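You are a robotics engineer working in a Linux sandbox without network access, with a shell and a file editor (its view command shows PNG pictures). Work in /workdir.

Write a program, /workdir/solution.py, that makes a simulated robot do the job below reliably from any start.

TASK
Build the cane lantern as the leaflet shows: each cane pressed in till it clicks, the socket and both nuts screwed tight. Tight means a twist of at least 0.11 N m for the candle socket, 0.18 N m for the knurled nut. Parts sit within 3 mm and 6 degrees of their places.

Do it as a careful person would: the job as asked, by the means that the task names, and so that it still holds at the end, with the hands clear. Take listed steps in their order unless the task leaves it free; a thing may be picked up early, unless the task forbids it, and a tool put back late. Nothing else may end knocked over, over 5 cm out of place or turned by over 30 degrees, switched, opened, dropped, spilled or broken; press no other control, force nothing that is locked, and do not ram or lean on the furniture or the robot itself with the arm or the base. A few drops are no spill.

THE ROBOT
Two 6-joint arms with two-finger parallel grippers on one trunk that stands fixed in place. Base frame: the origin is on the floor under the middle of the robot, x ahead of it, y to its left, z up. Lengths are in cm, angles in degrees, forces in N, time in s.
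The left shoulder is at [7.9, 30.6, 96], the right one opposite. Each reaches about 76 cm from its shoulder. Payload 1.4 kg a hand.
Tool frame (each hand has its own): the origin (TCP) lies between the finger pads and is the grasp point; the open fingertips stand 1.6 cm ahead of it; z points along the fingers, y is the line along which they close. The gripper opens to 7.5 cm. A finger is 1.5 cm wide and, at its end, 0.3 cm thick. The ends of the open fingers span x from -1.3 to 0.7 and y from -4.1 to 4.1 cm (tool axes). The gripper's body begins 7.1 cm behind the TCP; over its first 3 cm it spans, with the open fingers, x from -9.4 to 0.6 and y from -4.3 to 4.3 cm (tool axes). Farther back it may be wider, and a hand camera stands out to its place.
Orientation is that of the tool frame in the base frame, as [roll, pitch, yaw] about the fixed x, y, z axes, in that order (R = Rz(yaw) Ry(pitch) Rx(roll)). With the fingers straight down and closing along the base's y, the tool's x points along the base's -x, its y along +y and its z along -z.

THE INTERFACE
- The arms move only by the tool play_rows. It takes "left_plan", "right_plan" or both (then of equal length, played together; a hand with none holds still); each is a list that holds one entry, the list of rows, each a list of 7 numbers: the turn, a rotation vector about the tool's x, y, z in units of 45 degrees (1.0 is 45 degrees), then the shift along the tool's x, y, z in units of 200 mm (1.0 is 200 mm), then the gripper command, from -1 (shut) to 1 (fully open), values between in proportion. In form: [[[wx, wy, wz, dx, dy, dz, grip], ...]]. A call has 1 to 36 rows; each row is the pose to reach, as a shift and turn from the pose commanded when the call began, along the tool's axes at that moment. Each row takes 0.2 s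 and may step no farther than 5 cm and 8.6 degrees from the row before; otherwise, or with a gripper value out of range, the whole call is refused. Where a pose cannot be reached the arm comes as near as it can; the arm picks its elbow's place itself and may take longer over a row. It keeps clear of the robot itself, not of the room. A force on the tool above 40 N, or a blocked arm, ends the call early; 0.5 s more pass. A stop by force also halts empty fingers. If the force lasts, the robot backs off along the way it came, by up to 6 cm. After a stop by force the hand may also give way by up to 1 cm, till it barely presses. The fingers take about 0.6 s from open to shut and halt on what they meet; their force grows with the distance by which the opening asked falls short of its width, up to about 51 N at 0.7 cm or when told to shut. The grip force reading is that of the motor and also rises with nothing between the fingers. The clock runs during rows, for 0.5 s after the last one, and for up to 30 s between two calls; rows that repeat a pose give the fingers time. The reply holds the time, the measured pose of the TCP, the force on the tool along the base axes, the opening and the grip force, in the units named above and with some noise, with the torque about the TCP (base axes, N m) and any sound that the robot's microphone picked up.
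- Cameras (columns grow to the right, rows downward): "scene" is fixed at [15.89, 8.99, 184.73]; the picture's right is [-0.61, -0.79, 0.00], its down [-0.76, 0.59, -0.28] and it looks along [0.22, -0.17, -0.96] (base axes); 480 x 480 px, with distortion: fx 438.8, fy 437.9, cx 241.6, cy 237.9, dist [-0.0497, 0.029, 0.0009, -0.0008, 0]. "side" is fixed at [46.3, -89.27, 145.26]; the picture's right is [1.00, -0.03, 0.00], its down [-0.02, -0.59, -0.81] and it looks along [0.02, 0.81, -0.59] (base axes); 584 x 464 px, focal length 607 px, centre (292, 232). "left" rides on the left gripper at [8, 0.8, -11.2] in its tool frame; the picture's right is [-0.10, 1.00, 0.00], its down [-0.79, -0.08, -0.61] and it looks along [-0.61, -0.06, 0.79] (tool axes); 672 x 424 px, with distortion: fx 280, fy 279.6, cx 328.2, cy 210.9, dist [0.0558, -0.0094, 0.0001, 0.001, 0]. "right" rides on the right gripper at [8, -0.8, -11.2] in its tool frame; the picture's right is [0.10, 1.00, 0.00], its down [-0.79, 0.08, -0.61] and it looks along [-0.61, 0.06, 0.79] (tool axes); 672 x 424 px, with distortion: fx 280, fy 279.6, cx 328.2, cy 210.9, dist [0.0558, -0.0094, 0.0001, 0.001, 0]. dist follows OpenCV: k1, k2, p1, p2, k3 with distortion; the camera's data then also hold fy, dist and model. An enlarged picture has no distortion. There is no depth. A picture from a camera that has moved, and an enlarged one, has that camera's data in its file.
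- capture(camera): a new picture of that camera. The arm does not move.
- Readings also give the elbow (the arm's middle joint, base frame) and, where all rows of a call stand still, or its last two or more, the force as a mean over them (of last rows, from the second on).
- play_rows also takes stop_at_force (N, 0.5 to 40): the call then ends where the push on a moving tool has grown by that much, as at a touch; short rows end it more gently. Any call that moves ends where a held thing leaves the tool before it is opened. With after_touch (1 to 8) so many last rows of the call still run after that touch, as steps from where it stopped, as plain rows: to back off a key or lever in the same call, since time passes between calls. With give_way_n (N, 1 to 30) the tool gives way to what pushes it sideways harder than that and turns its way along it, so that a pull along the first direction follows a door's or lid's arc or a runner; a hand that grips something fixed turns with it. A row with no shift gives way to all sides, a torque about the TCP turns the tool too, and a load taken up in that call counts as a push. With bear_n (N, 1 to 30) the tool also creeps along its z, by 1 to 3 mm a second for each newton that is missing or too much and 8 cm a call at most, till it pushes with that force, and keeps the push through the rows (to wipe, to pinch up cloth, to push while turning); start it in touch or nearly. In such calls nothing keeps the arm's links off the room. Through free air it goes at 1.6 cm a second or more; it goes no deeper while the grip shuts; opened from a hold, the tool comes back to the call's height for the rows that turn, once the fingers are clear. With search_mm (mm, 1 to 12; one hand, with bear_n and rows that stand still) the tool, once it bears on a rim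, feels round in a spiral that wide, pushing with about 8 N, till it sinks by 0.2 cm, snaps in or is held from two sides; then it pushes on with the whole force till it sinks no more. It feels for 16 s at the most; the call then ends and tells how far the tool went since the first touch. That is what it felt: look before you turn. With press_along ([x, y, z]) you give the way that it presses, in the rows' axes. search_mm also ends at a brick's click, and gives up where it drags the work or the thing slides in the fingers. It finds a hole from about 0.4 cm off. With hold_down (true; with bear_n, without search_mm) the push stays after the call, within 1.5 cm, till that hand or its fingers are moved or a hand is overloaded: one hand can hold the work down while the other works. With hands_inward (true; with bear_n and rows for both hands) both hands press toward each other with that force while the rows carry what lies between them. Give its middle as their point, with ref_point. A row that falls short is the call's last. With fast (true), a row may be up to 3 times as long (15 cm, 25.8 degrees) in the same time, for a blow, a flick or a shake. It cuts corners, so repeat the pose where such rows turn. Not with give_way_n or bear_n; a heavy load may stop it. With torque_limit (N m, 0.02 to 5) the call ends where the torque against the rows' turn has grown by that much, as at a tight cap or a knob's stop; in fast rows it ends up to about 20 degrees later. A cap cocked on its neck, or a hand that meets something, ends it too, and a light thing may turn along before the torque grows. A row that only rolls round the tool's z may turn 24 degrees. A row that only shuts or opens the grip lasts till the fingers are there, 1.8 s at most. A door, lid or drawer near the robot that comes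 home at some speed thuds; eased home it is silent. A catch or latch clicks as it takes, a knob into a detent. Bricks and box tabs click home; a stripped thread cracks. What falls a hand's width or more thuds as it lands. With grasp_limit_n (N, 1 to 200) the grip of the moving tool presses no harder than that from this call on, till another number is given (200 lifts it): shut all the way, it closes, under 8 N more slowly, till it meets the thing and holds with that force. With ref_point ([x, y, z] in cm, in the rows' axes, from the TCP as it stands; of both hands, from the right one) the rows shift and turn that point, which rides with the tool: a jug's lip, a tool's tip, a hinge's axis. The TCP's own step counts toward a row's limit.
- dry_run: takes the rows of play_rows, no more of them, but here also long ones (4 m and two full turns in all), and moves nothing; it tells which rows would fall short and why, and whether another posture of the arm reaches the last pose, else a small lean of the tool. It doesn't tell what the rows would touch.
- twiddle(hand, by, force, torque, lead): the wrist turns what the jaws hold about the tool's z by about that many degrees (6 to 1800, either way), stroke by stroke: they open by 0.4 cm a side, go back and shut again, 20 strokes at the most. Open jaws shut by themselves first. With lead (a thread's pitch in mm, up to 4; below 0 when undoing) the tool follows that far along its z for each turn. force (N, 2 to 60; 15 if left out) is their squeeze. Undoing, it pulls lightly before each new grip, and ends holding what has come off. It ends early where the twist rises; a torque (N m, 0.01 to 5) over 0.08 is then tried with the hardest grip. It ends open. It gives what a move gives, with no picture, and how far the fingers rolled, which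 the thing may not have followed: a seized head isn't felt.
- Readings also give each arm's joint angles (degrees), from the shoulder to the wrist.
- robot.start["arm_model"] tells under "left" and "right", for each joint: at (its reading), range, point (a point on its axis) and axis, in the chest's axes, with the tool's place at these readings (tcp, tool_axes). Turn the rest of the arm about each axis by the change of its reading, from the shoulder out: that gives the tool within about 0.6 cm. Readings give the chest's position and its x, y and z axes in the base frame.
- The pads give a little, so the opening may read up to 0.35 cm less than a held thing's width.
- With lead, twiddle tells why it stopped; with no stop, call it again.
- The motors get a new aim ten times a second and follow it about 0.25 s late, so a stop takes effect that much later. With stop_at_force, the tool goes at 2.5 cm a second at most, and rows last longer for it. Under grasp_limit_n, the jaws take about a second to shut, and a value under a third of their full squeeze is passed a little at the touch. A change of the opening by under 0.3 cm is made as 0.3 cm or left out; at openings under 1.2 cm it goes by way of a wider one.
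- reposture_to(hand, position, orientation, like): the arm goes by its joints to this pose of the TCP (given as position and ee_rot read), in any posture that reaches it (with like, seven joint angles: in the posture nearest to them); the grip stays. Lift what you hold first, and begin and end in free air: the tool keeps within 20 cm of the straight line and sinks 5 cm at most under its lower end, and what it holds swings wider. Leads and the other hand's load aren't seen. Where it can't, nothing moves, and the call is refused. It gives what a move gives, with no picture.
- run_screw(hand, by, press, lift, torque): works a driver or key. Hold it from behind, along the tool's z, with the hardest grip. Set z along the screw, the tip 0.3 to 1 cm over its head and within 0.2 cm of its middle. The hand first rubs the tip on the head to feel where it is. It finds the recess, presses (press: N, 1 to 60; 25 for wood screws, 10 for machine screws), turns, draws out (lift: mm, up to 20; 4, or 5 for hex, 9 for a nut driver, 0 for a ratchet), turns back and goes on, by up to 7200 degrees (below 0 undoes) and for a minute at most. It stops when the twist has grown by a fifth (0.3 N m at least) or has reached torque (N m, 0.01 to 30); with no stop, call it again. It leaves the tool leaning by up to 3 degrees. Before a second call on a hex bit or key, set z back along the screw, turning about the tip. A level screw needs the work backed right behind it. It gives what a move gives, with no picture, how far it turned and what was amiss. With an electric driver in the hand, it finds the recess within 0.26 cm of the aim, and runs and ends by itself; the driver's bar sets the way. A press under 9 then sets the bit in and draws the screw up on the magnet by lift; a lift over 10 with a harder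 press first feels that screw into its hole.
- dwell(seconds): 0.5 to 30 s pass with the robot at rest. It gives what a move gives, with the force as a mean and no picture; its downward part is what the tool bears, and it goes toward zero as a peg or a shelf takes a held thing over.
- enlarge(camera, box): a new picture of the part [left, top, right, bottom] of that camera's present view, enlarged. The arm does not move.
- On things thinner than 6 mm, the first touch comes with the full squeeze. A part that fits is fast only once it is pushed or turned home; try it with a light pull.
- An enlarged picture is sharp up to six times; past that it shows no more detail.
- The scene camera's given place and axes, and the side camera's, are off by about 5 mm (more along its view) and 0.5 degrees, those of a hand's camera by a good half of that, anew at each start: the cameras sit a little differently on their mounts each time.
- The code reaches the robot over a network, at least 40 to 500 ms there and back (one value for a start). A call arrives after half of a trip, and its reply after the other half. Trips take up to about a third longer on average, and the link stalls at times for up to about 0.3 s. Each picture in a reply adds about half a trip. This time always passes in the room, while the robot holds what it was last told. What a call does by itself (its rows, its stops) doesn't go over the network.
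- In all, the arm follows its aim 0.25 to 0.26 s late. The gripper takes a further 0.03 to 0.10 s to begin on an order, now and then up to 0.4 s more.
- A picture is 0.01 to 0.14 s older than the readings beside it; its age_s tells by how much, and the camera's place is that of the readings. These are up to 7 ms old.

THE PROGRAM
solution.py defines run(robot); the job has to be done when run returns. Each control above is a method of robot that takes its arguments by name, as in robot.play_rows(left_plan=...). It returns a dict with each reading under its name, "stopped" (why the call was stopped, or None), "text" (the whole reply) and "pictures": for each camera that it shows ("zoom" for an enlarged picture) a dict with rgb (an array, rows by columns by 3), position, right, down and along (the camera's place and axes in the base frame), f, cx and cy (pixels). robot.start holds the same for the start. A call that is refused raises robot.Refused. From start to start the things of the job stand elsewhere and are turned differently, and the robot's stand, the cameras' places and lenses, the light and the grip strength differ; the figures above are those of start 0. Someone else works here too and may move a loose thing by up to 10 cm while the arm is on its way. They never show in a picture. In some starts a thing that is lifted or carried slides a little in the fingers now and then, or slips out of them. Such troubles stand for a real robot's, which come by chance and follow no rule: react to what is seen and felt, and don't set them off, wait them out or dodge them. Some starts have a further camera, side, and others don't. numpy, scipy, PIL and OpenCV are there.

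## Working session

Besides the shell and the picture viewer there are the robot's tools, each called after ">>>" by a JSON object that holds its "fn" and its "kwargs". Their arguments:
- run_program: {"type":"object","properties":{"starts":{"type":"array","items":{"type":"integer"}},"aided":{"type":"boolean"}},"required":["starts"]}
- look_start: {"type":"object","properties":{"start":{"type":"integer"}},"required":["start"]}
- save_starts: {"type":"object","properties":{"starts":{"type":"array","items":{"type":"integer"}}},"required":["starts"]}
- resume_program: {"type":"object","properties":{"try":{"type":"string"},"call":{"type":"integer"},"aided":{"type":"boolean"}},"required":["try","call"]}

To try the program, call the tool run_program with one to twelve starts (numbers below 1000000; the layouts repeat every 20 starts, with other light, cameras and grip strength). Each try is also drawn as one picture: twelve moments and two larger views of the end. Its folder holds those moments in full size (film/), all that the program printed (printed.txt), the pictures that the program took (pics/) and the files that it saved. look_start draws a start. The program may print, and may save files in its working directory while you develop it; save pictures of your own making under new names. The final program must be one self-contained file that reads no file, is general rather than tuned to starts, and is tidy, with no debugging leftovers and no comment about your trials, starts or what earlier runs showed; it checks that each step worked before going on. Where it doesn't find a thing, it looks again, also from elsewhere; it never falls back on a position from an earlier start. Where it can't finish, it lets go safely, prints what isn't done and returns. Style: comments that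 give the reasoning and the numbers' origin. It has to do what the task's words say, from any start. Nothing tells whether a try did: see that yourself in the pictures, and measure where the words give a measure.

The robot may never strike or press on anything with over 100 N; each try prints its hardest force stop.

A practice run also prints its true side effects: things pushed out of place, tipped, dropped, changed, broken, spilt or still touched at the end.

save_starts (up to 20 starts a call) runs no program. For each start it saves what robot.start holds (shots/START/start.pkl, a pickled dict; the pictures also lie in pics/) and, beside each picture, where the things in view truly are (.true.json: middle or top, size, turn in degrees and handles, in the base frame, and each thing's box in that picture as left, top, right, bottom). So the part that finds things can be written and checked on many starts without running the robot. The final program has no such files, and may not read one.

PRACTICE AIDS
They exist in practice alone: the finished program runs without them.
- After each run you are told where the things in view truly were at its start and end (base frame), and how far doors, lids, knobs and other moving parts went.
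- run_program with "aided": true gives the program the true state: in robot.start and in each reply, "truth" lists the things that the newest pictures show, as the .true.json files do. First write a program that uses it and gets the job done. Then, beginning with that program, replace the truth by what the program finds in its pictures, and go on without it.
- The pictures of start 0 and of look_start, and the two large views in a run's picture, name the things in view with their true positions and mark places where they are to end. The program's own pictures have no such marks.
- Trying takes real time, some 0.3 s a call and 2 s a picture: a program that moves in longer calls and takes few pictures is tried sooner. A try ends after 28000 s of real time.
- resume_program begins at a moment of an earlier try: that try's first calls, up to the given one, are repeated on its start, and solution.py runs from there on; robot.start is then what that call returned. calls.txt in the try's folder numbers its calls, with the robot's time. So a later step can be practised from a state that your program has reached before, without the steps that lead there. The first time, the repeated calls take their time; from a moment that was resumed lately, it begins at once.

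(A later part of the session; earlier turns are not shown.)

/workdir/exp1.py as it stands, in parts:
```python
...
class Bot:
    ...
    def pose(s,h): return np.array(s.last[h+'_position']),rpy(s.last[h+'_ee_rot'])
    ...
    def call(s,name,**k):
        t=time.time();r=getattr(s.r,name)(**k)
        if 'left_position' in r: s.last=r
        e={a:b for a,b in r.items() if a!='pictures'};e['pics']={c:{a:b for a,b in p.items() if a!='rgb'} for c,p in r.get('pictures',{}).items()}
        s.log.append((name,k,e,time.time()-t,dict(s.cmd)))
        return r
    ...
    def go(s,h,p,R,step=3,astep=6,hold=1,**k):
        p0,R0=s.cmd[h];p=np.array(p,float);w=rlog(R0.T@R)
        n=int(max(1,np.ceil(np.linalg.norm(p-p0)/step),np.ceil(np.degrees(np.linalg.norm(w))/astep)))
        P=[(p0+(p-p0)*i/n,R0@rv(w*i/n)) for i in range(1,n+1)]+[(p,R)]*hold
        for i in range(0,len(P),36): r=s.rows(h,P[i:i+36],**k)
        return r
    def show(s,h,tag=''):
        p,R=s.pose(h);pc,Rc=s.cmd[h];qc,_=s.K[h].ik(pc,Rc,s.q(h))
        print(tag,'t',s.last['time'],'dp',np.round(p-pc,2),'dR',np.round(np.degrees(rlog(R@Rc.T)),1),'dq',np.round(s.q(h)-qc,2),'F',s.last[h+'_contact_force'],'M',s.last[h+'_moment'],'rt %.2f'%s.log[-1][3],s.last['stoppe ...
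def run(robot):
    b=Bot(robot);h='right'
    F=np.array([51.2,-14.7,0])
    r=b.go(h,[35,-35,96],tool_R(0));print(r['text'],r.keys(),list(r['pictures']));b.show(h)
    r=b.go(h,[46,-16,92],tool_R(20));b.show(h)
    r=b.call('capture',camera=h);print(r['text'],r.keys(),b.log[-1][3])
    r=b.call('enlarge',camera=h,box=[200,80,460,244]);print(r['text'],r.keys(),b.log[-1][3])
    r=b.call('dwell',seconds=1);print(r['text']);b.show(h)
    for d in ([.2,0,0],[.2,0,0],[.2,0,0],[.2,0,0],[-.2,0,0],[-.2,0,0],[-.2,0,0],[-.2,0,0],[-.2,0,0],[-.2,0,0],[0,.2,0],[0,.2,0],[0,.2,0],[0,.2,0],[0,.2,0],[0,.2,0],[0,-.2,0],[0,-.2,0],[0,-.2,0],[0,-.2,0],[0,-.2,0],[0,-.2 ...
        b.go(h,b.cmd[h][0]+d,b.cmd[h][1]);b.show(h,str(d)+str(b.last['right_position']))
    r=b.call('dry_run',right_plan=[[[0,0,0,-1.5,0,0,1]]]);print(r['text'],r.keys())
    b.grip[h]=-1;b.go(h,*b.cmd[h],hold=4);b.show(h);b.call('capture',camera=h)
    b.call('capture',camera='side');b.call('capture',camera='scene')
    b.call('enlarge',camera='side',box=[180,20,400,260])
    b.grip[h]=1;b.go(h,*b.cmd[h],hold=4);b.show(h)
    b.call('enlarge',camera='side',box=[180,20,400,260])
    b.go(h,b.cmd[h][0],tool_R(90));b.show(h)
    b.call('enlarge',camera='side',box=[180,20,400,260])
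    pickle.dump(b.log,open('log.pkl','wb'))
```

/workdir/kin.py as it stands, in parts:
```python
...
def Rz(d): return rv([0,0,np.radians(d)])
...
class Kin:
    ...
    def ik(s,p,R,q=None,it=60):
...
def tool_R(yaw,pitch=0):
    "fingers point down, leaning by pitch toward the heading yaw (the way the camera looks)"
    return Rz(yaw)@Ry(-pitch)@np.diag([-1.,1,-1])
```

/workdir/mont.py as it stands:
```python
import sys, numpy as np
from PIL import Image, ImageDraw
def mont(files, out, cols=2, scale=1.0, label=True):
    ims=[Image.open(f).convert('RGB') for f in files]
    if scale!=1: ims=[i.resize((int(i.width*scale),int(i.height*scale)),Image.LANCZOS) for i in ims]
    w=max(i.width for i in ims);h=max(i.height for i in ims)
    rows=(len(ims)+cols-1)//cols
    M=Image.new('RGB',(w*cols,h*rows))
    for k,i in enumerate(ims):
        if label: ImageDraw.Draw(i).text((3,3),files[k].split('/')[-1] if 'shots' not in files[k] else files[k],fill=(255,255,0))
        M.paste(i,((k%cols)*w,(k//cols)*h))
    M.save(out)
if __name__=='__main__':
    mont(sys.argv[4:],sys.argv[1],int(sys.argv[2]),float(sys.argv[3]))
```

>>> {"fn": "run_program", "kwargs": {"starts": [0], "aided": true}}

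```text
start 0: the program ran to its end; ended at 53 s after 48 calls; force stops 0; side effects: none; picture: runs/003_start0/film.png
truly, at the start (base frame, cm): lantern foot middle [51.2, -14.7, 79.0], turned 93.0 degrees; short candle middle [34.9, -6.6, 75.9], turned 107.0 degrees; lantern glass middle [35.3, -20.3, 77.8], turned 59.0 degrees; lantern ring middle [50.6, 6.3, 74.7], turned -74.0 degrees; candle socket middle [61.5, -27.8, 75.5], turned -55.0 degrees; lantern cane middle [39.5, 23.0, 78.7], turned -90.0 degrees; lantern cane middle [43.3, 23.0, 78.7], turned -90.0 degrees; lantern cane middle [47.1, 23.0, 78.7], turned -90.0 degrees; lantern cane middle [50.9, 23.0, 78.7], turned -90.0 degrees; lantern cane middle [54.7, 23.0, 78.7], turned -90.0 degrees; lantern cane middle [58.5, 23.0, 78.7], turned -90.0 degrees; lantern cane middle [39.5, -39.0, 78.7], turned -90.0 degrees; lantern cane middle [43.3, -39.0, 78.7], turned -90.0 degrees; lantern cane middle [47.1, -39.0, 78.7], turned -90.0 degrees; lantern cane middle [50.9, -39.0, 78.7], turned -90.0 degrees; lantern cane middle [54.7, -39.0, 78.7], turned -90.0 degrees
truly, at the end (base frame, cm): lantern foot middle [51.2, -14.7, 79.0], turned 93.0 degrees; short candle middle [34.9, -6.6, 75.9], turned 107.0 degrees; lantern glass middle [35.3, -20.3, 77.8], turned 59.0 degrees; lantern ring middle [50.6, 6.3, 74.7], turned -74.0 degrees; candle socket middle [61.5, -27.8, 75.5], turned -55.0 degrees; lantern cane middle [39.5, 23.0, 78.7], turned -90.0 degrees; lantern cane middle [43.3, 23.0, 78.7], turned -90.0 degrees; lantern cane middle [47.1, 23.0, 78.7], turned -90.0 degrees; lantern cane middle [50.9, 23.0, 78.7], turned -90.0 degrees; lantern cane middle [54.7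, 23.0, 78.7], turned -90.0 degrees; lantern cane middle [58.5, 23.0, 78.7], turned -90.0 degrees; lantern cane middle [39.5, -39.0, 78.7], turned -90.0 degrees; lantern cane middle [43.3, -39.0, 78.7], turned -90.0 degrees; lantern cane middle [47.1, -39.0, 78.7], turned -90.0 degrees; lantern cane middle [50.9, -39.0, 78.7], turned -90.0 degrees; lantern cane middle [54.7, -39.0, 78.7], turned -90.0 degrees
None
[0, 0, 0.3][45.52, -16.03, 92.1] t 33.4 dp [-0.08  0.17 -0.2 ] dR [-0.   0.4 -0.2] dq [ 0.2   0.43 -0.16  0.13 -0.1   0.33] F [-1.4, 0.4, -0.4] M [0.02, 0.01, -0.03] rt 1.09 None
[0, 0, 0.3][45.52, -16.04, 92.36] t 34.5 dp [-0.08  0.16 -0.24] dR [-0.   0.3 -0.1] dq [ 0.1   0.33 -0.   -0.03 -0.1   0.33] F [-1.6, 0.1, -1.1] M [0.03, -0.02, -0.02] rt 0.49 None
[0, 0, 0.3][45.51, -16.06, 92.66] t 35.6 dp [-0.09  0.14 -0.24] dR [-0.   0.3 -0.1] dq [ 0.1   0.22  0.19 -0.1  -0.1   0.33] F [-1.0, -0.3, -0.5] M [0.04, -0.06, -0.03] rt 0.47 None
[0, 0, 0.3][45.53, -16.03, 93.08] t 36.6 dp [-0.07  0.17 -0.12] dR [ 0.1  0.1 -0.1] dq [ 0.1   0.08  0.11 -0.09 -0.1   0.33] F [-1.4, -0.3, -0.6] M [-0.02, -0.02, -0.02] rt 0.50 None
[0, 0, 0.3][45.53, -16.06, 93.39] t 37.7 dp [-0.07  0.14 -0.11] dR [ 0.1  0.1 -0.1] dq [ 0.1   0.03  0.26 -0.2  -0.1   0.33] F [-1.8, -0.7, -1.2] M [0.07, -0.01, -0.05] rt 0.51 None
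[0, 0, -0.3][45.53, -16.08, 93.24] t 38.8 dp [-0.07  0.12  0.04] dR [ 0.1  0.1 -0.2] dq [ 0.1   0.08 -0.28  0.3  -0.1   0.33] F [1.4, 0.9, 0.0] M [0.02, 0.01, -0.03] rt 1.12 None
[0, 0, -0.3][45.55, -16.08, 92.87] t 39.9 dp [-0.05  0.12 -0.03] dR [ 0.   0.2 -0.1] dq [ 0.1   0.21 -0.21  0.19 -0.1   0.23] F [4.8, 2.6, 2.0] M [-0.04, 0.04, -0.01] rt 0.48 None
[0, 0, -0.3][45.54, -16.06, 92.61] t 41.0 dp [-0.06  0.14  0.01] dR [ 0.   0.2 -0.1] dq [ 0.1   0.33 -0.59  0.47 -0.1   0.33] F [1.3, 1.9, 1.8] M [-0.02, 0.03, -0.03] rt 0.56 None
[0, 0, -0.3][45.55, -16.07, 92.29] t 42.0 dp [-0.05  0.13 -0.01] dR [-0.   0.3 -0.1] dq [ 0.1   0.43 -0.66  0.53 -0.1   0.23] F [-0.2, 0.4, -0.4] M [0.03, 0.03, 0.02] rt 0.45 None
[0, 0, -0.3][45.49, -16.09, 91.84] t 43.1 dp [-0.11  0.11 -0.16] dR [-0.   0.4 -0.1] dq [ 0.1   0.41 -0.19  0.28 -0.1   0.23] F [4.2, 1.3, 1.3] M [-0.01, 0.0, -0.08] rt 0.48 None
right hand would fall short: row 1 (row 1: joint 4 at its end (1 is at the shoulder); short by 27.7 cm and 0.0 degrees; no clear posture reaches the last pose from here) dict_keys(['stopped', 'text', 'right hand would fall short', 'truth', 'pictures'])
 t 45.4 dp [-0.05  0.05 -0.11] dR [ 0.1  0.4 -0.1] dq [-0.    0.21 -0.19  0.18 -0.2   0.13] F [2.1, 0.6, 1.0] M [-0.06, 0.02, -0.05] rt 0.83 None
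 t 48.6 dp [-0.03  0.01 -0.13] dR [ 0.1  0.3 -0.1] dq [-0.    0.21 -0.19  0.18 -0.2   0.03] F [1.2, 1.2, -0.3] M [-0.01, 0.03, -0.01] rt 1.21 None
 t 52.2 dp [-0.04 -0.09 -0.16] dR [ 0.   0.1 -0.3] dq [-0.09  0.08  0.3  -0.19 -0.    0.23] F [2.1, 1.8, 1.0] M [-0.01, 0.02, 0.0] rt 1.59 None
```

```bash
cd /workdir; R=$(ls -d runs/* | tail -1); echo $R; ls $R $R/pics; cat $R/printed.txt
```

```text
runs/003_start0
runs/003_start0:
calls.txt
film
film.png
log.pkl
pics
printed.txt
solution.py

runs/003_start0/pics:
000_left.json
000_left.png
000_right.json
000_right.png
000_scene.json
000_scene.png
000_side.json
000_side.png
004_right.json
004_right.png
005_zoom.json
005_zoom.png
049_right.json
049_right.png
050_side.json
050_side.png
051_scene.json
051_scene.png
052_zoom.json
052_zoom.png
054_zoom.json
054_zoom.png
057_zoom.json
057_zoom.png
time: 2.6
left_position: [30.66, 38.82, 96.16]
left_ee_rot: [179.2, 0.2, -179.7]
left_contact_force: [-0.8, 0.2, -0.3]
left_moment: [0.0, 0.01, 0.01]
left_width: 7.5
left_grasp_force: 0.1
left_joint angles: [-16.5, 6.7, 0.0, 101.7, 71.2, 90.7, -16.3]
left_elbow: [10.9, 31.39, 122.22]
right_position: [34.92, -35.03, 96.04]
right_ee_rot: [179.9, -0.3, -180.0]
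right_contact_force: [-1.6, -0.7, -1.1]
right_moment: [0.03, -0.01, 0.03]
right_width: 7.5
right_grasp_force: 0.1
right_joint angles: [-8.6, 14.5, 0.0, 92.7, 73.1, 90.0, -8.6]
right_elbow: [14.5, -31.31, 121.61]
right joints allow a turn about the tool's z of: [130.0, -110.0]
chest position: [0.01, 0.01, 96.0]
chest axes: [[1.0, 0.0, 0.0], [0.0, 1.0, 0.0], [0.0, 0.0, 1.0]] dict_keys(['stopped', 'text', 'time', 'left_position', 'left_ee_rot', 'left_contact_force', 'left_moment', 'left_width', 'left_grasp_force', 'left_joint angles', 'left_elbow', 'right_position', 'right_ee_rot', 'right_contact_force', 'right_moment', 'right_width', 'right_grasp_force', 'right_joint angles', 'right_elbow', "right joints allow a turn about the tool's z of", 'chest position', 'chest axes', 'truth', 'pictures']) []
 t 2.6 dp [-0.08 -0.03  0.04] dR [ 0.1  0.3 -0. ] dq [-0.09  0.03 -0.06  0.34 -0.   -0.06] F [-1.6, -0.7, -1.1] M [0.03, -0.01, 0.03] rt 1.42 None
 t 5.1 dp [0.12 0.05 0.23] dR [ 0.2 -0.3  0.1] dq [-0.07  0.05 -0.62  0.27 -0.1  -0.14] F [-11.5, -4.3, -3.4] M [0.09, -0.03, -0.03] rt 1.27 None
taken dict_keys(['stopped', 'text', 'taken', 'truth', 'pictures']) 1.6007180213928223
2.60 times; it has an f, cx and cy of its own dict_keys(['stopped', 'text', '2.60 times; it has an f, cx and cy of its own', 'truth', 'pictures']) 0.7883334159851074
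time: 7.3
left_position: [30.66, 38.82, 96.16]
left_ee_rot: [179.2, 0.2, -179.7]
left_contact_force: [0.2, 0.3, -0.2]
left_mean force: [0.09, 0.11, -0.01]
left_moment: [0.02, 0.01, 0.02]
left_width: 7.5
left_grasp_force: 0.1
left_joint angles: [-16.5, 6.7, 0.0, 101.7, 71.3, 90.7, -16.3]
left_elbow: [10.9, 31.39, 122.22]
right_position: [46.15, -15.97, 92.21]
right_ee_rot: [179.9, 0.4, -160.0]
right_contact_force: [-2.7, -1.7, -1.2]
right_mean force: [-2.99, -1.09, -0.61]
right_moment: [-0.01, 0.0, 0.04]
right_width: 7.5
right_grasp_force: 0.0
right_joint angles: [19.3, 48.2, 0.0, 49.4, 82.0, 89.9, -0.8]
right_elbow: [26.51, -22.8, 113.6]
chest position: [0.01, 0.01, 96.0]
chest axes: [[1.0, 0.0, 0.0], [0.0, 1.0, 0.0], [0.0, 0.0, 1.0]]
 t 7.3 dp [0.15 0.03 0.21] dR [ 0.2 -0.3  0. ] dq [-0.07  0.05 -0.72  0.27 -0.1  -0.14] F [-2.7, -1.7, -1.2] M [-0.01, 0.0, 0.04] rt 0.77 None
[0.2, 0, 0][46.31, -15.96, 92.21] t 8.4 dp [0.11 0.04 0.21] dR [ 0.2 -0.2  0. ] dq [-0.09  0.15 -0.87  0.42 -0.1  -0.06] F [-3.9, -1.3, -0.7] M [0.02, -0.02, 0.02] rt 0.51 None
[0.2, 0, 0][46.47, -16.0, 92.21] t 9.5 dp [0.07 0.   0.21] dR [ 0.2 -0.2 -0.1] dq [-0.11 -0.07 -0.48  0.25 -0.1   0.02] F [-10.8, -3.7, -3.1] M [0.03, -0.03, -0.03] rt 0.51 None
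[0.2, 0, 0][46.71, -15.88, 92.17] t 10.6 dp [0.11 0.12 0.17] dR [ 0.2 -0.2 -0.1] dq [-0.03  0.19 -0.73  0.25 -0.1   0.1 ] F [-2.1, -0.5, -1.6] M [0.0, -0.03, -0.01] rt 0.51 None
[0.2, 0, 0][46.89, -15.87, 92.19] t 11.7 dp [0.09 0.13 0.19] dR [ 0.2 -0.2 -0.1] dq [ 0.05  0.11 -0.63  0.22 -0.1   0.18] F [-2.4, -0.1, -0.7] M [0.0, -0.05, -0.03] rt 1.14 None
[-0.2, 0, 0][46.6, -15.95, 91.78] t 12.7 dp [-0.    0.05 -0.22] dR [-0.   0.4 -0.1] dq [-0.03  0.69 -0.73  0.45 -0.1   0.1 ] F [2.8, 1.3, 1.0] M [0.03, -0.01, -0.03] rt 0.59 None
[-0.2, 0, 0][46.34, -16.05, 91.67] t 13.8 dp [-0.06 -0.05 -0.33] dR [-0.1  0.7 -0.1] dq [-0.11  0.63 -0.28  0.25 -0.1   0.02] F [-7.0, -2.4, -2.4] M [0.05, -0.01, -0.05] rt 0.56 None
[-0.2, 0, 0][46.19, -15.97, 91.75] t 14.9 dp [-0.01  0.03 -0.25] dR [-0.1  0.5 -0. ] dq [ 0.01  0.75 -0.77  0.52 -0.1  -0.06] F [3.9, 1.2, 1.0] M [0.03, 0.01, -0.02] rt 0.55 None
[-0.2, 0, 0][45.99, -16.01, 91.81] t 16.1 dp [-0.01 -0.01 -0.19] dR [-0.1  0.6  0.1] dq [-0.07  0.75 -0.72  0.57 -0.1  -0.14] F [2.7, 1.1, 0.2] M [-0.02, 0.05, 0.05] rt 0.56 None
[-0.2, 0, 0][45.75, -16.05, 91.73] t 17.2 dp [-0.05 -0.05 -0.27] dR [-0.1  0.6  0.1] dq [-0.15  0.62 -0.32  0.3  -0.1  -0.12] F [3.0, 1.5, 0.4] M [0.04, 0.04, 0.03] rt 1.12 None
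[-0.2, 0, 0][45.55, -16.01, 91.78] t 18.3 dp [-0.05 -0.01 -0.22] dR [-0.1  0.5  0.1] dq [-0.03  0.58 -0.39  0.3  -0.1  -0.1 ] F [3.8, 0.7, 1.0] M [0.02, -0.01, 0.0] rt 0.52 None
[0, 0.2, 0][45.53, -15.9, 91.79] t 19.4 dp [-0.07 -0.1  -0.21] dR [-0.1  0.5  0.1] dq [-0.17  0.35 -0.08  0.23 -0.1  -0.24] F [-0.3, -1.1, -1.2] M [-0.01, -0.03, 0.03] rt 0.53 None
[0, 0.2, 0][45.62, -15.59, 91.95] t 20.4 dp [ 0.02  0.01 -0.05] dR [0.1 0.1 0.1] dq [-0.1   0.11 -0.16  0.04 -0.1  -0.07] F [-1.9, -1.0, -0.7] M [0.02, 0.02, 0.02] rt 0.55 None
[0, 0.2, 0][45.6, -15.34, 92.03] t 21.5 dp [0.   0.06 0.03] dR [ 0.2 -0.   0.1] dq [-0.03 -0.13 -0.03 -0.04 -0.2  -0.1 ] F [-1.2, -1.7, -1.6] M [0.01, -0.07, 0.06] rt 0.54 None
[0, 0.2, 0][45.6, -15.22, 92.14] t 22.6 dp [ 0.   -0.02  0.14] dR [ 0.3 -0.1  0.1] dq [-0.06 -0.27  0.21 -0.13 -0.2  -0.13] F [-2.8, -2.0, -1.0] M [0.04, -0.03, 0.05] rt 1.06 None
[0, 0.2, 0][45.63, -15.09, 92.18] t 23.7 dp [ 0.03 -0.09  0.18] dR [ 0.3 -0.2  0.1] dq [-0.19 -0.43  0.26 -0.23 -0.2  -0.26] F [-2.5, -1.2, -0.8] M [0.05, -0.03, 0.0] rt 0.48 None
[0, 0.2, 0][45.71, -14.84, 92.2] t 24.8 dp [ 0.11 -0.04  0.2 ] dR [ 0.3 -0.3  0.1] dq [-0.12 -0.09 -0.38  0.06 -0.2  -0.19] F [-3.0, -1.4, -1.8] M [0.03, -0.03, 0.06] rt 0.52 None
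[0, -0.2, 0][45.69, -14.92, 92.18] t 25.8 dp [0.09 0.08 0.18] dR [ 0.3 -0.2  0. ] dq [ 0.01  0.07 -0.64  0.27 -0.2  -0.06] F [1.7, -0.4, 0.9] M [0.06, 0.04, 0.04] rt 0.48 None
[0, -0.2, 0][45.62, -15.06, 92.07] t 26.9 dp [0.02 0.14 0.07] dR [ 0.2  0.1 -0.1] dq [ 0.04  0.32 -0.79  0.46 -0.2   0.17] F [2.7, 0.3, 0.3] M [0.02, 0.01, 0.01] rt 0.51 None
[0, -0.2, 0][45.65, -15.17, 92.06] t 28.0 dp [0.05 0.23 0.06] dR [ 0.1  0.1 -0.1] dq [ 0.17  0.57 -1.13  0.66 -0.1   0.3 ] F [1.3, 0.9, 0.8] M [0.0, 0.03, -0.01] rt 1.10 None
[0, -0.2, 0][45.56, -15.46, 91.79] t 29.1 dp [-0.04  0.14 -0.21] dR [-0.1  0.5 -0.2] dq [ 0.1   0.61 -0.56  0.44 -0.1   0.33] F [4.6, 1.4, 0.1] M [0.0, 0.04, -0.05] rt 0.49 None
[0, -0.2, 0][45.59, -15.64, 91.78] t 30.2 dp [-0.01  0.16 -0.22] dR [-0.1  0.5 -0.2] dq [ 0.13  0.85 -0.98  0.63 -0.1   0.26] F [1.9, 0.2, 0.7] M [-0.01, 0.05, -0.02] rt 0.49 None
[0, -0.2, 0][45.55, -15.85, 91.76] t 31.2 dp [-0.05  0.15 -0.24] dR [-0.1  0.5 -0.2] dq [ 0.17  0.68 -0.59  0.4  -0.1   0.3 ] F [2.7, 1.8, 0.4] M [0.03, 0.0, 0.01] rt 0.47 None
[0, -0.2, 0][45.48, -15.99, 91.8] t 32.3 dp [-0.12  0.21 -0.2 ] dR [-0.1  0.5 -0.2] dq [ 0.2   0.51 -0.49  0.38 -0.1   0.43] F [2.0, 0.7, 0.1] M [0.04, 0.03, -0.04] rt 0.53 None
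[0, 0, 0.3][45.52, -16.03, 92.1] t 33.4 dp [-0.08  0.17 -0.2 ] dR [-0.   0.4 -0.2] dq [ 0.2   0.43 -0.16  0.13 -0.1   0.33] F [-1.4, 0.4, -0.4] M [0.02, 0.01, -0.03] rt 1.09 None
[0, 0, 0.3][45.52, -16.04, 92.36] t 34.5 dp [-0.08  0.16 -0.24] dR [-0.   0.3 -0.1] dq [ 0.1   0.33 -0.   -0.03 -0.1   0.33] F [-1.6, 0.1, -1.1] M [0.03, -0.02, -0.02] rt 0.49 None
[0, 0, 0.3][45.51, -16.06, 92.66] t 35.6 dp [-0.09  0.14 -0.24] dR [-0.   0.3 -0.1] dq [ 0.1   0.22  0.19 -0.1  -0.1   0.33] F [-1.0, -0.3, -0.5] M [0.04, -0.06, -0.03] rt 0.47 None
[0, 0, 0.3][45.53, -16.03, 93.08] t 36.6 dp [-0.07  0.17 -0.12] dR [ 0.1  0.1 -0.1] dq [ 0.1   0.08  0.11 -0.09 -0.1   0.33] F [-1.4, -0.3, -0.6] M [-0.02, -0.02, -0.02] rt 0.50 None
[0, 0, 0.3][45.53, -16.06, 93.39] t 37.7 dp [-0.07  0.14 -0.11] dR [ 0.1  0.1 -0.1] dq [ 0.1   0.03  0.26 -0.2  -0.1   0.33] F [-1.8, -0.7, -1.2] M [0.07, -0.01, -0.05] rt 0.51 None
[0, 0, -0.3][45.53, -16.08, 93.24] t 38.8 dp [-0.07  0.12  0.04] dR [ 0.1  0.1 -0.2] dq [ 0.1   0.08 -0.28  0.3  -0.1   0.33] F [1.4, 0.9, 0.0] M [0.02, 0.01, -0.03] rt 1.12 None
[0, 0, -0.3][45.55, -16.08, 92.87] t 39.9 dp [-0.05  0.12 -0.03] dR [ 0.   0.2 -0.1] dq [ 0.1   0.21 -0.21  0.19 -0.1   0.23] F [4.8, 2.6, 2.0] M [-0.04, 0.04, -0.01] rt 0.48 None
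[0, 0, -0.3][45.54, -16.06, 92.61] t 41.0 dp [-0.06  0.14  0.01] dR [ 0.   0.2 -0.1] dq [ 0.1   0.33 -0.59  0.47 -0.1   0.33] F [1.3, 1.9, 1.8] M [-0.02, 0.03, -0.03] rt 0.56 None
[0, 0, -0.3][45.55, -16.07, 92.29] t 42.0 dp [-0.05  0.13 -0.01] dR [-0.   0.3 -0.1] dq [ 0.1   0.43 -0.66  0.53 -0.1   0.23] F [-0.2, 0.4, -0.4] M [0.03, 0.03, 0.02] rt 0.45 None
[0, 0, -0.3][45.49, -16.09, 91.84] t 43.1 dp [-0.11  0.11 -0.16] dR [-0.   0.4 -0.1] dq [ 0.1   0.41 -0.19  0.28 -0.1   0.23] F [4.2, 1.3, 1.3] M [-0.01, 0.0, -0.08] rt 0.48 None
right hand would fall short: row 1 (row 1: joint 4 at its end (1 is at the shoulder); short by 27.7 cm and 0.0 degrees; no clear posture reaches the last pose from here) dict_keys(['stopped', 'text', 'right hand would fall short', 'truth', 'pictures'])
 t 45.4 dp [-0.05  0.05 -0.11] dR [ 0.1  0.4 -0.1] dq [-0.    0.21 -0.19  0.18 -0.2   0.13] F [2.1, 0.6, 1.0] M [-0.06, 0.02, -0.05] rt 0.83 None
 t 48.6 dp [-0.03  0.01 -0.13] dR [ 0.1  0.3 -0.1] dq [-0.    0.21 -0.19  0.18 -0.2   0.03] F [1.2, 1.2, -0.3] M [-0.01, 0.03, -0.01] rt 1.21 None
 t 52.2 dp [-0.04 -0.09 -0.16] dR [ 0.   0.1 -0.3] dq [-0.09  0.08  0.3  -0.19 -0.    0.23] F [2.1, 1.8, 1.0] M [-0.01, 0.02, 0.0] rt 1.59 None
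```

```bash
cd /workdir; P=runs/003_start0/pics; python3 mont.py tmp/a.png 3 1 $P/004_right.png $P/005_zoom.png $P/049_right.png $P/052_zoom.png $P/054_zoom.png $P/057_zoom.png; cat $P/004_right.json $P/005_zoom.json; cat runs/003_start0/calls.txt | tail -12
```

```text
{"position": [38.96, -19.63, 103.2], "right": [-0.4319, 0.902, -0.0006], "down": [0.7095, 0.3401, 0.6173], "along": [0.557, 0.2661, -0.7868], "f": 280.0, "cx": 328.2, "cy": 210.9, "fy": 279.6, "dist": [0.0558, -0.0094, 0.0001, 0.001, 0], "model": "radial", "age_s": 0.026}{"position": [38.96, -19.63, 103.2], "right": [-0.4314, 0.9022, -0.0001], "down": [0.7093, 0.3393, 0.618], "along": [0.5576, 0.2665, -0.7862], "f": 726.6, "cx": 331.9, "cy": 336.2, "age_s": 0.04}37 42.0 s play_rows
38 43.1 s play_rows
39 43.3 s dry_run
40 45.4 s play_rows
41 45.5 s capture
42 45.8 s capture
43 46.0 s capture
44 46.3 s enlarge
45 48.6 s play_rows
46 48.8 s enlarge
47 52.2 s play_rows
48 52.4 s enlarge
```

View /workdir/tmp/a.png

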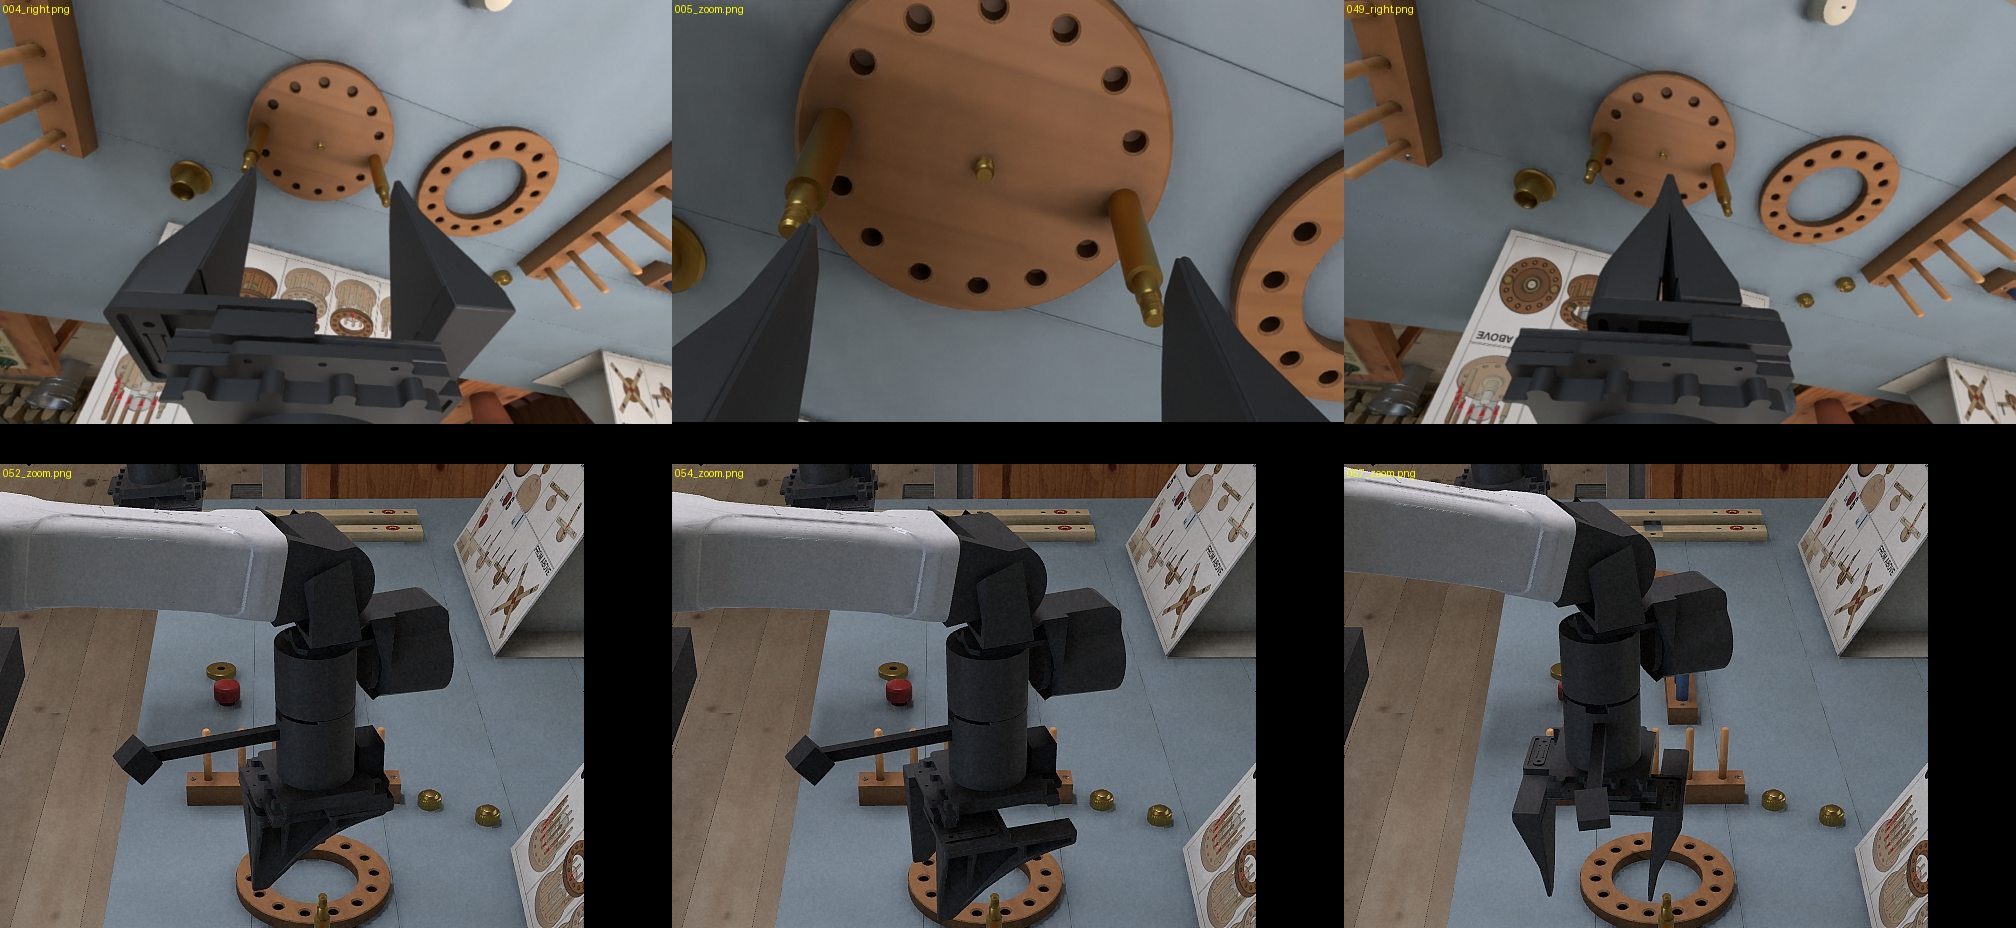

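```bash
cd /workdir; cat > cam.py <<'EOF'
import cv2
class Cam:
    def __init__(s,d):
        s.img=d.get('rgb');s.p=np.array(d['position'],float)
        s.R=Rot.from_matrix(np.array([d['right'],d['down'],d['along']],float).T).as_matrix()
        s.f=np.array([d['f'],d.get('fy',d['f'])]);s.c=np.array([d['cx'],d['cy']]);s.dist=np.array(d.get('dist',[0]*5),float)
    def px(s,X):
        x=X[...,0]/X[...,2];y=X[...,1]/X[...,2];k1,k2,p1,p2,k3=s.dist;r=x*x+y*y;g=1+r*(k1+r*(k2+r*k3))
        return np.stack([x*g+2*p1*x*y+p2*(r+2*x*x),y*g+p1*(r+2*y*y)+2*p2*x*y],-1)*s.f+s.c
    def proj(s,P): return s.px((np.asarray(P,float)-s.p)@s.R)
    def ray(s,uv):
        uv=np.asarray(uv,float);x=(uv-s.c)/s.f
        X=np.concatenate([x,np.ones(x.shape[:-1]+(1,))],-1)
        for _ in range(8): X[...,:2]+=(uv-s.px(X))/s.f
        return X@s.R.T
    def on_z(s,uv,z):
        d=s.ray(uv);return s.p+d*((z-s.p[2])/d[...,2])[...,None]
EOF
python3 - <<'EOF'
src=open('exp1.py').read()
open('bot.py','w').write(src[:src.index('def run(')])
EOF
cat > exp2.py <<'EOF'
def handcam(b,h):
    p,R=b.pose(h);sg=1 if h=='left' else -1
    return Cam(dict(position=p+R@[8,.8*sg,-11.2],right=R@[-.1*sg,1,0],down=R@[-.79,-.08*sg,-.61],along=R@[-.61,-.06*sg,.79],f=280,fy=279.6,cx=328.2,cy=210.9,dist=[0.0558, -0.0094, 0.0001, 0.001, 0]))
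def zoom(b,h,P,r):
    c=handcam(b,h);a=np.linspace(0,6.28,20);uv=c.proj(P+r*np.c_[np.cos(a),np.sin(a),0*a])
    lo=np.maximum(uv.min(0),0);hi=np.minimum(uv.max(0),[672,424])
    return b.call('enlarge',camera=h,box=[int(v) for v in np.r_[lo,hi]])['pictures']['zoom']
def run(robot):
    b=Bot(robot);T={t['name']:np.array(t['centre']) for t in robot.start['truth']}
    data=[];rng=np.random.default_rng(1)
    for h,name in(('right','lantern foot'),('left','lantern ring')):
        F=T[name].copy();F[2]=75.5
        home=b.cmd[h];n=0
        while n<22:
            yaw=rng.uniform(-90,90)+(20 if h=='right' else -20);pitch=rng.choice([0,0,10,20,30]);R=tool_R(yaw,pitch)
            z=rng.uniform(88,94);back=(z-75.5)*np.tan(np.radians(pitch+22))-rng.uniform(3,8)
            p=F+Rz(yaw)@[-back,rng.uniform(-3,3),0];p[2]=z
            q,e=b.K[h].ik(p,R,[0,30,100,50,90,0])
            if e>.02 or np.min(np.minimum(q-b.K[h].rng[:,0],b.K[h].rng[:,1]-q))<6: continue
            b.go(h,p,R,hold=2);b.show(h,str((round(yaw),pitch)))
            data.append(dict(h=h,pic=zoom(b,h,F,10),r=b.log[-2][2],F=F));n+=1
        b.go(h,*home)
    pickle.dump((data,{k:v for k,v in robot.start.items() if k!='pictures'}),open('data.pkl','wb'))
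EOF
cat kin.py cam.py bot.py exp2.py > solution.py
```

```text
(no output)
```

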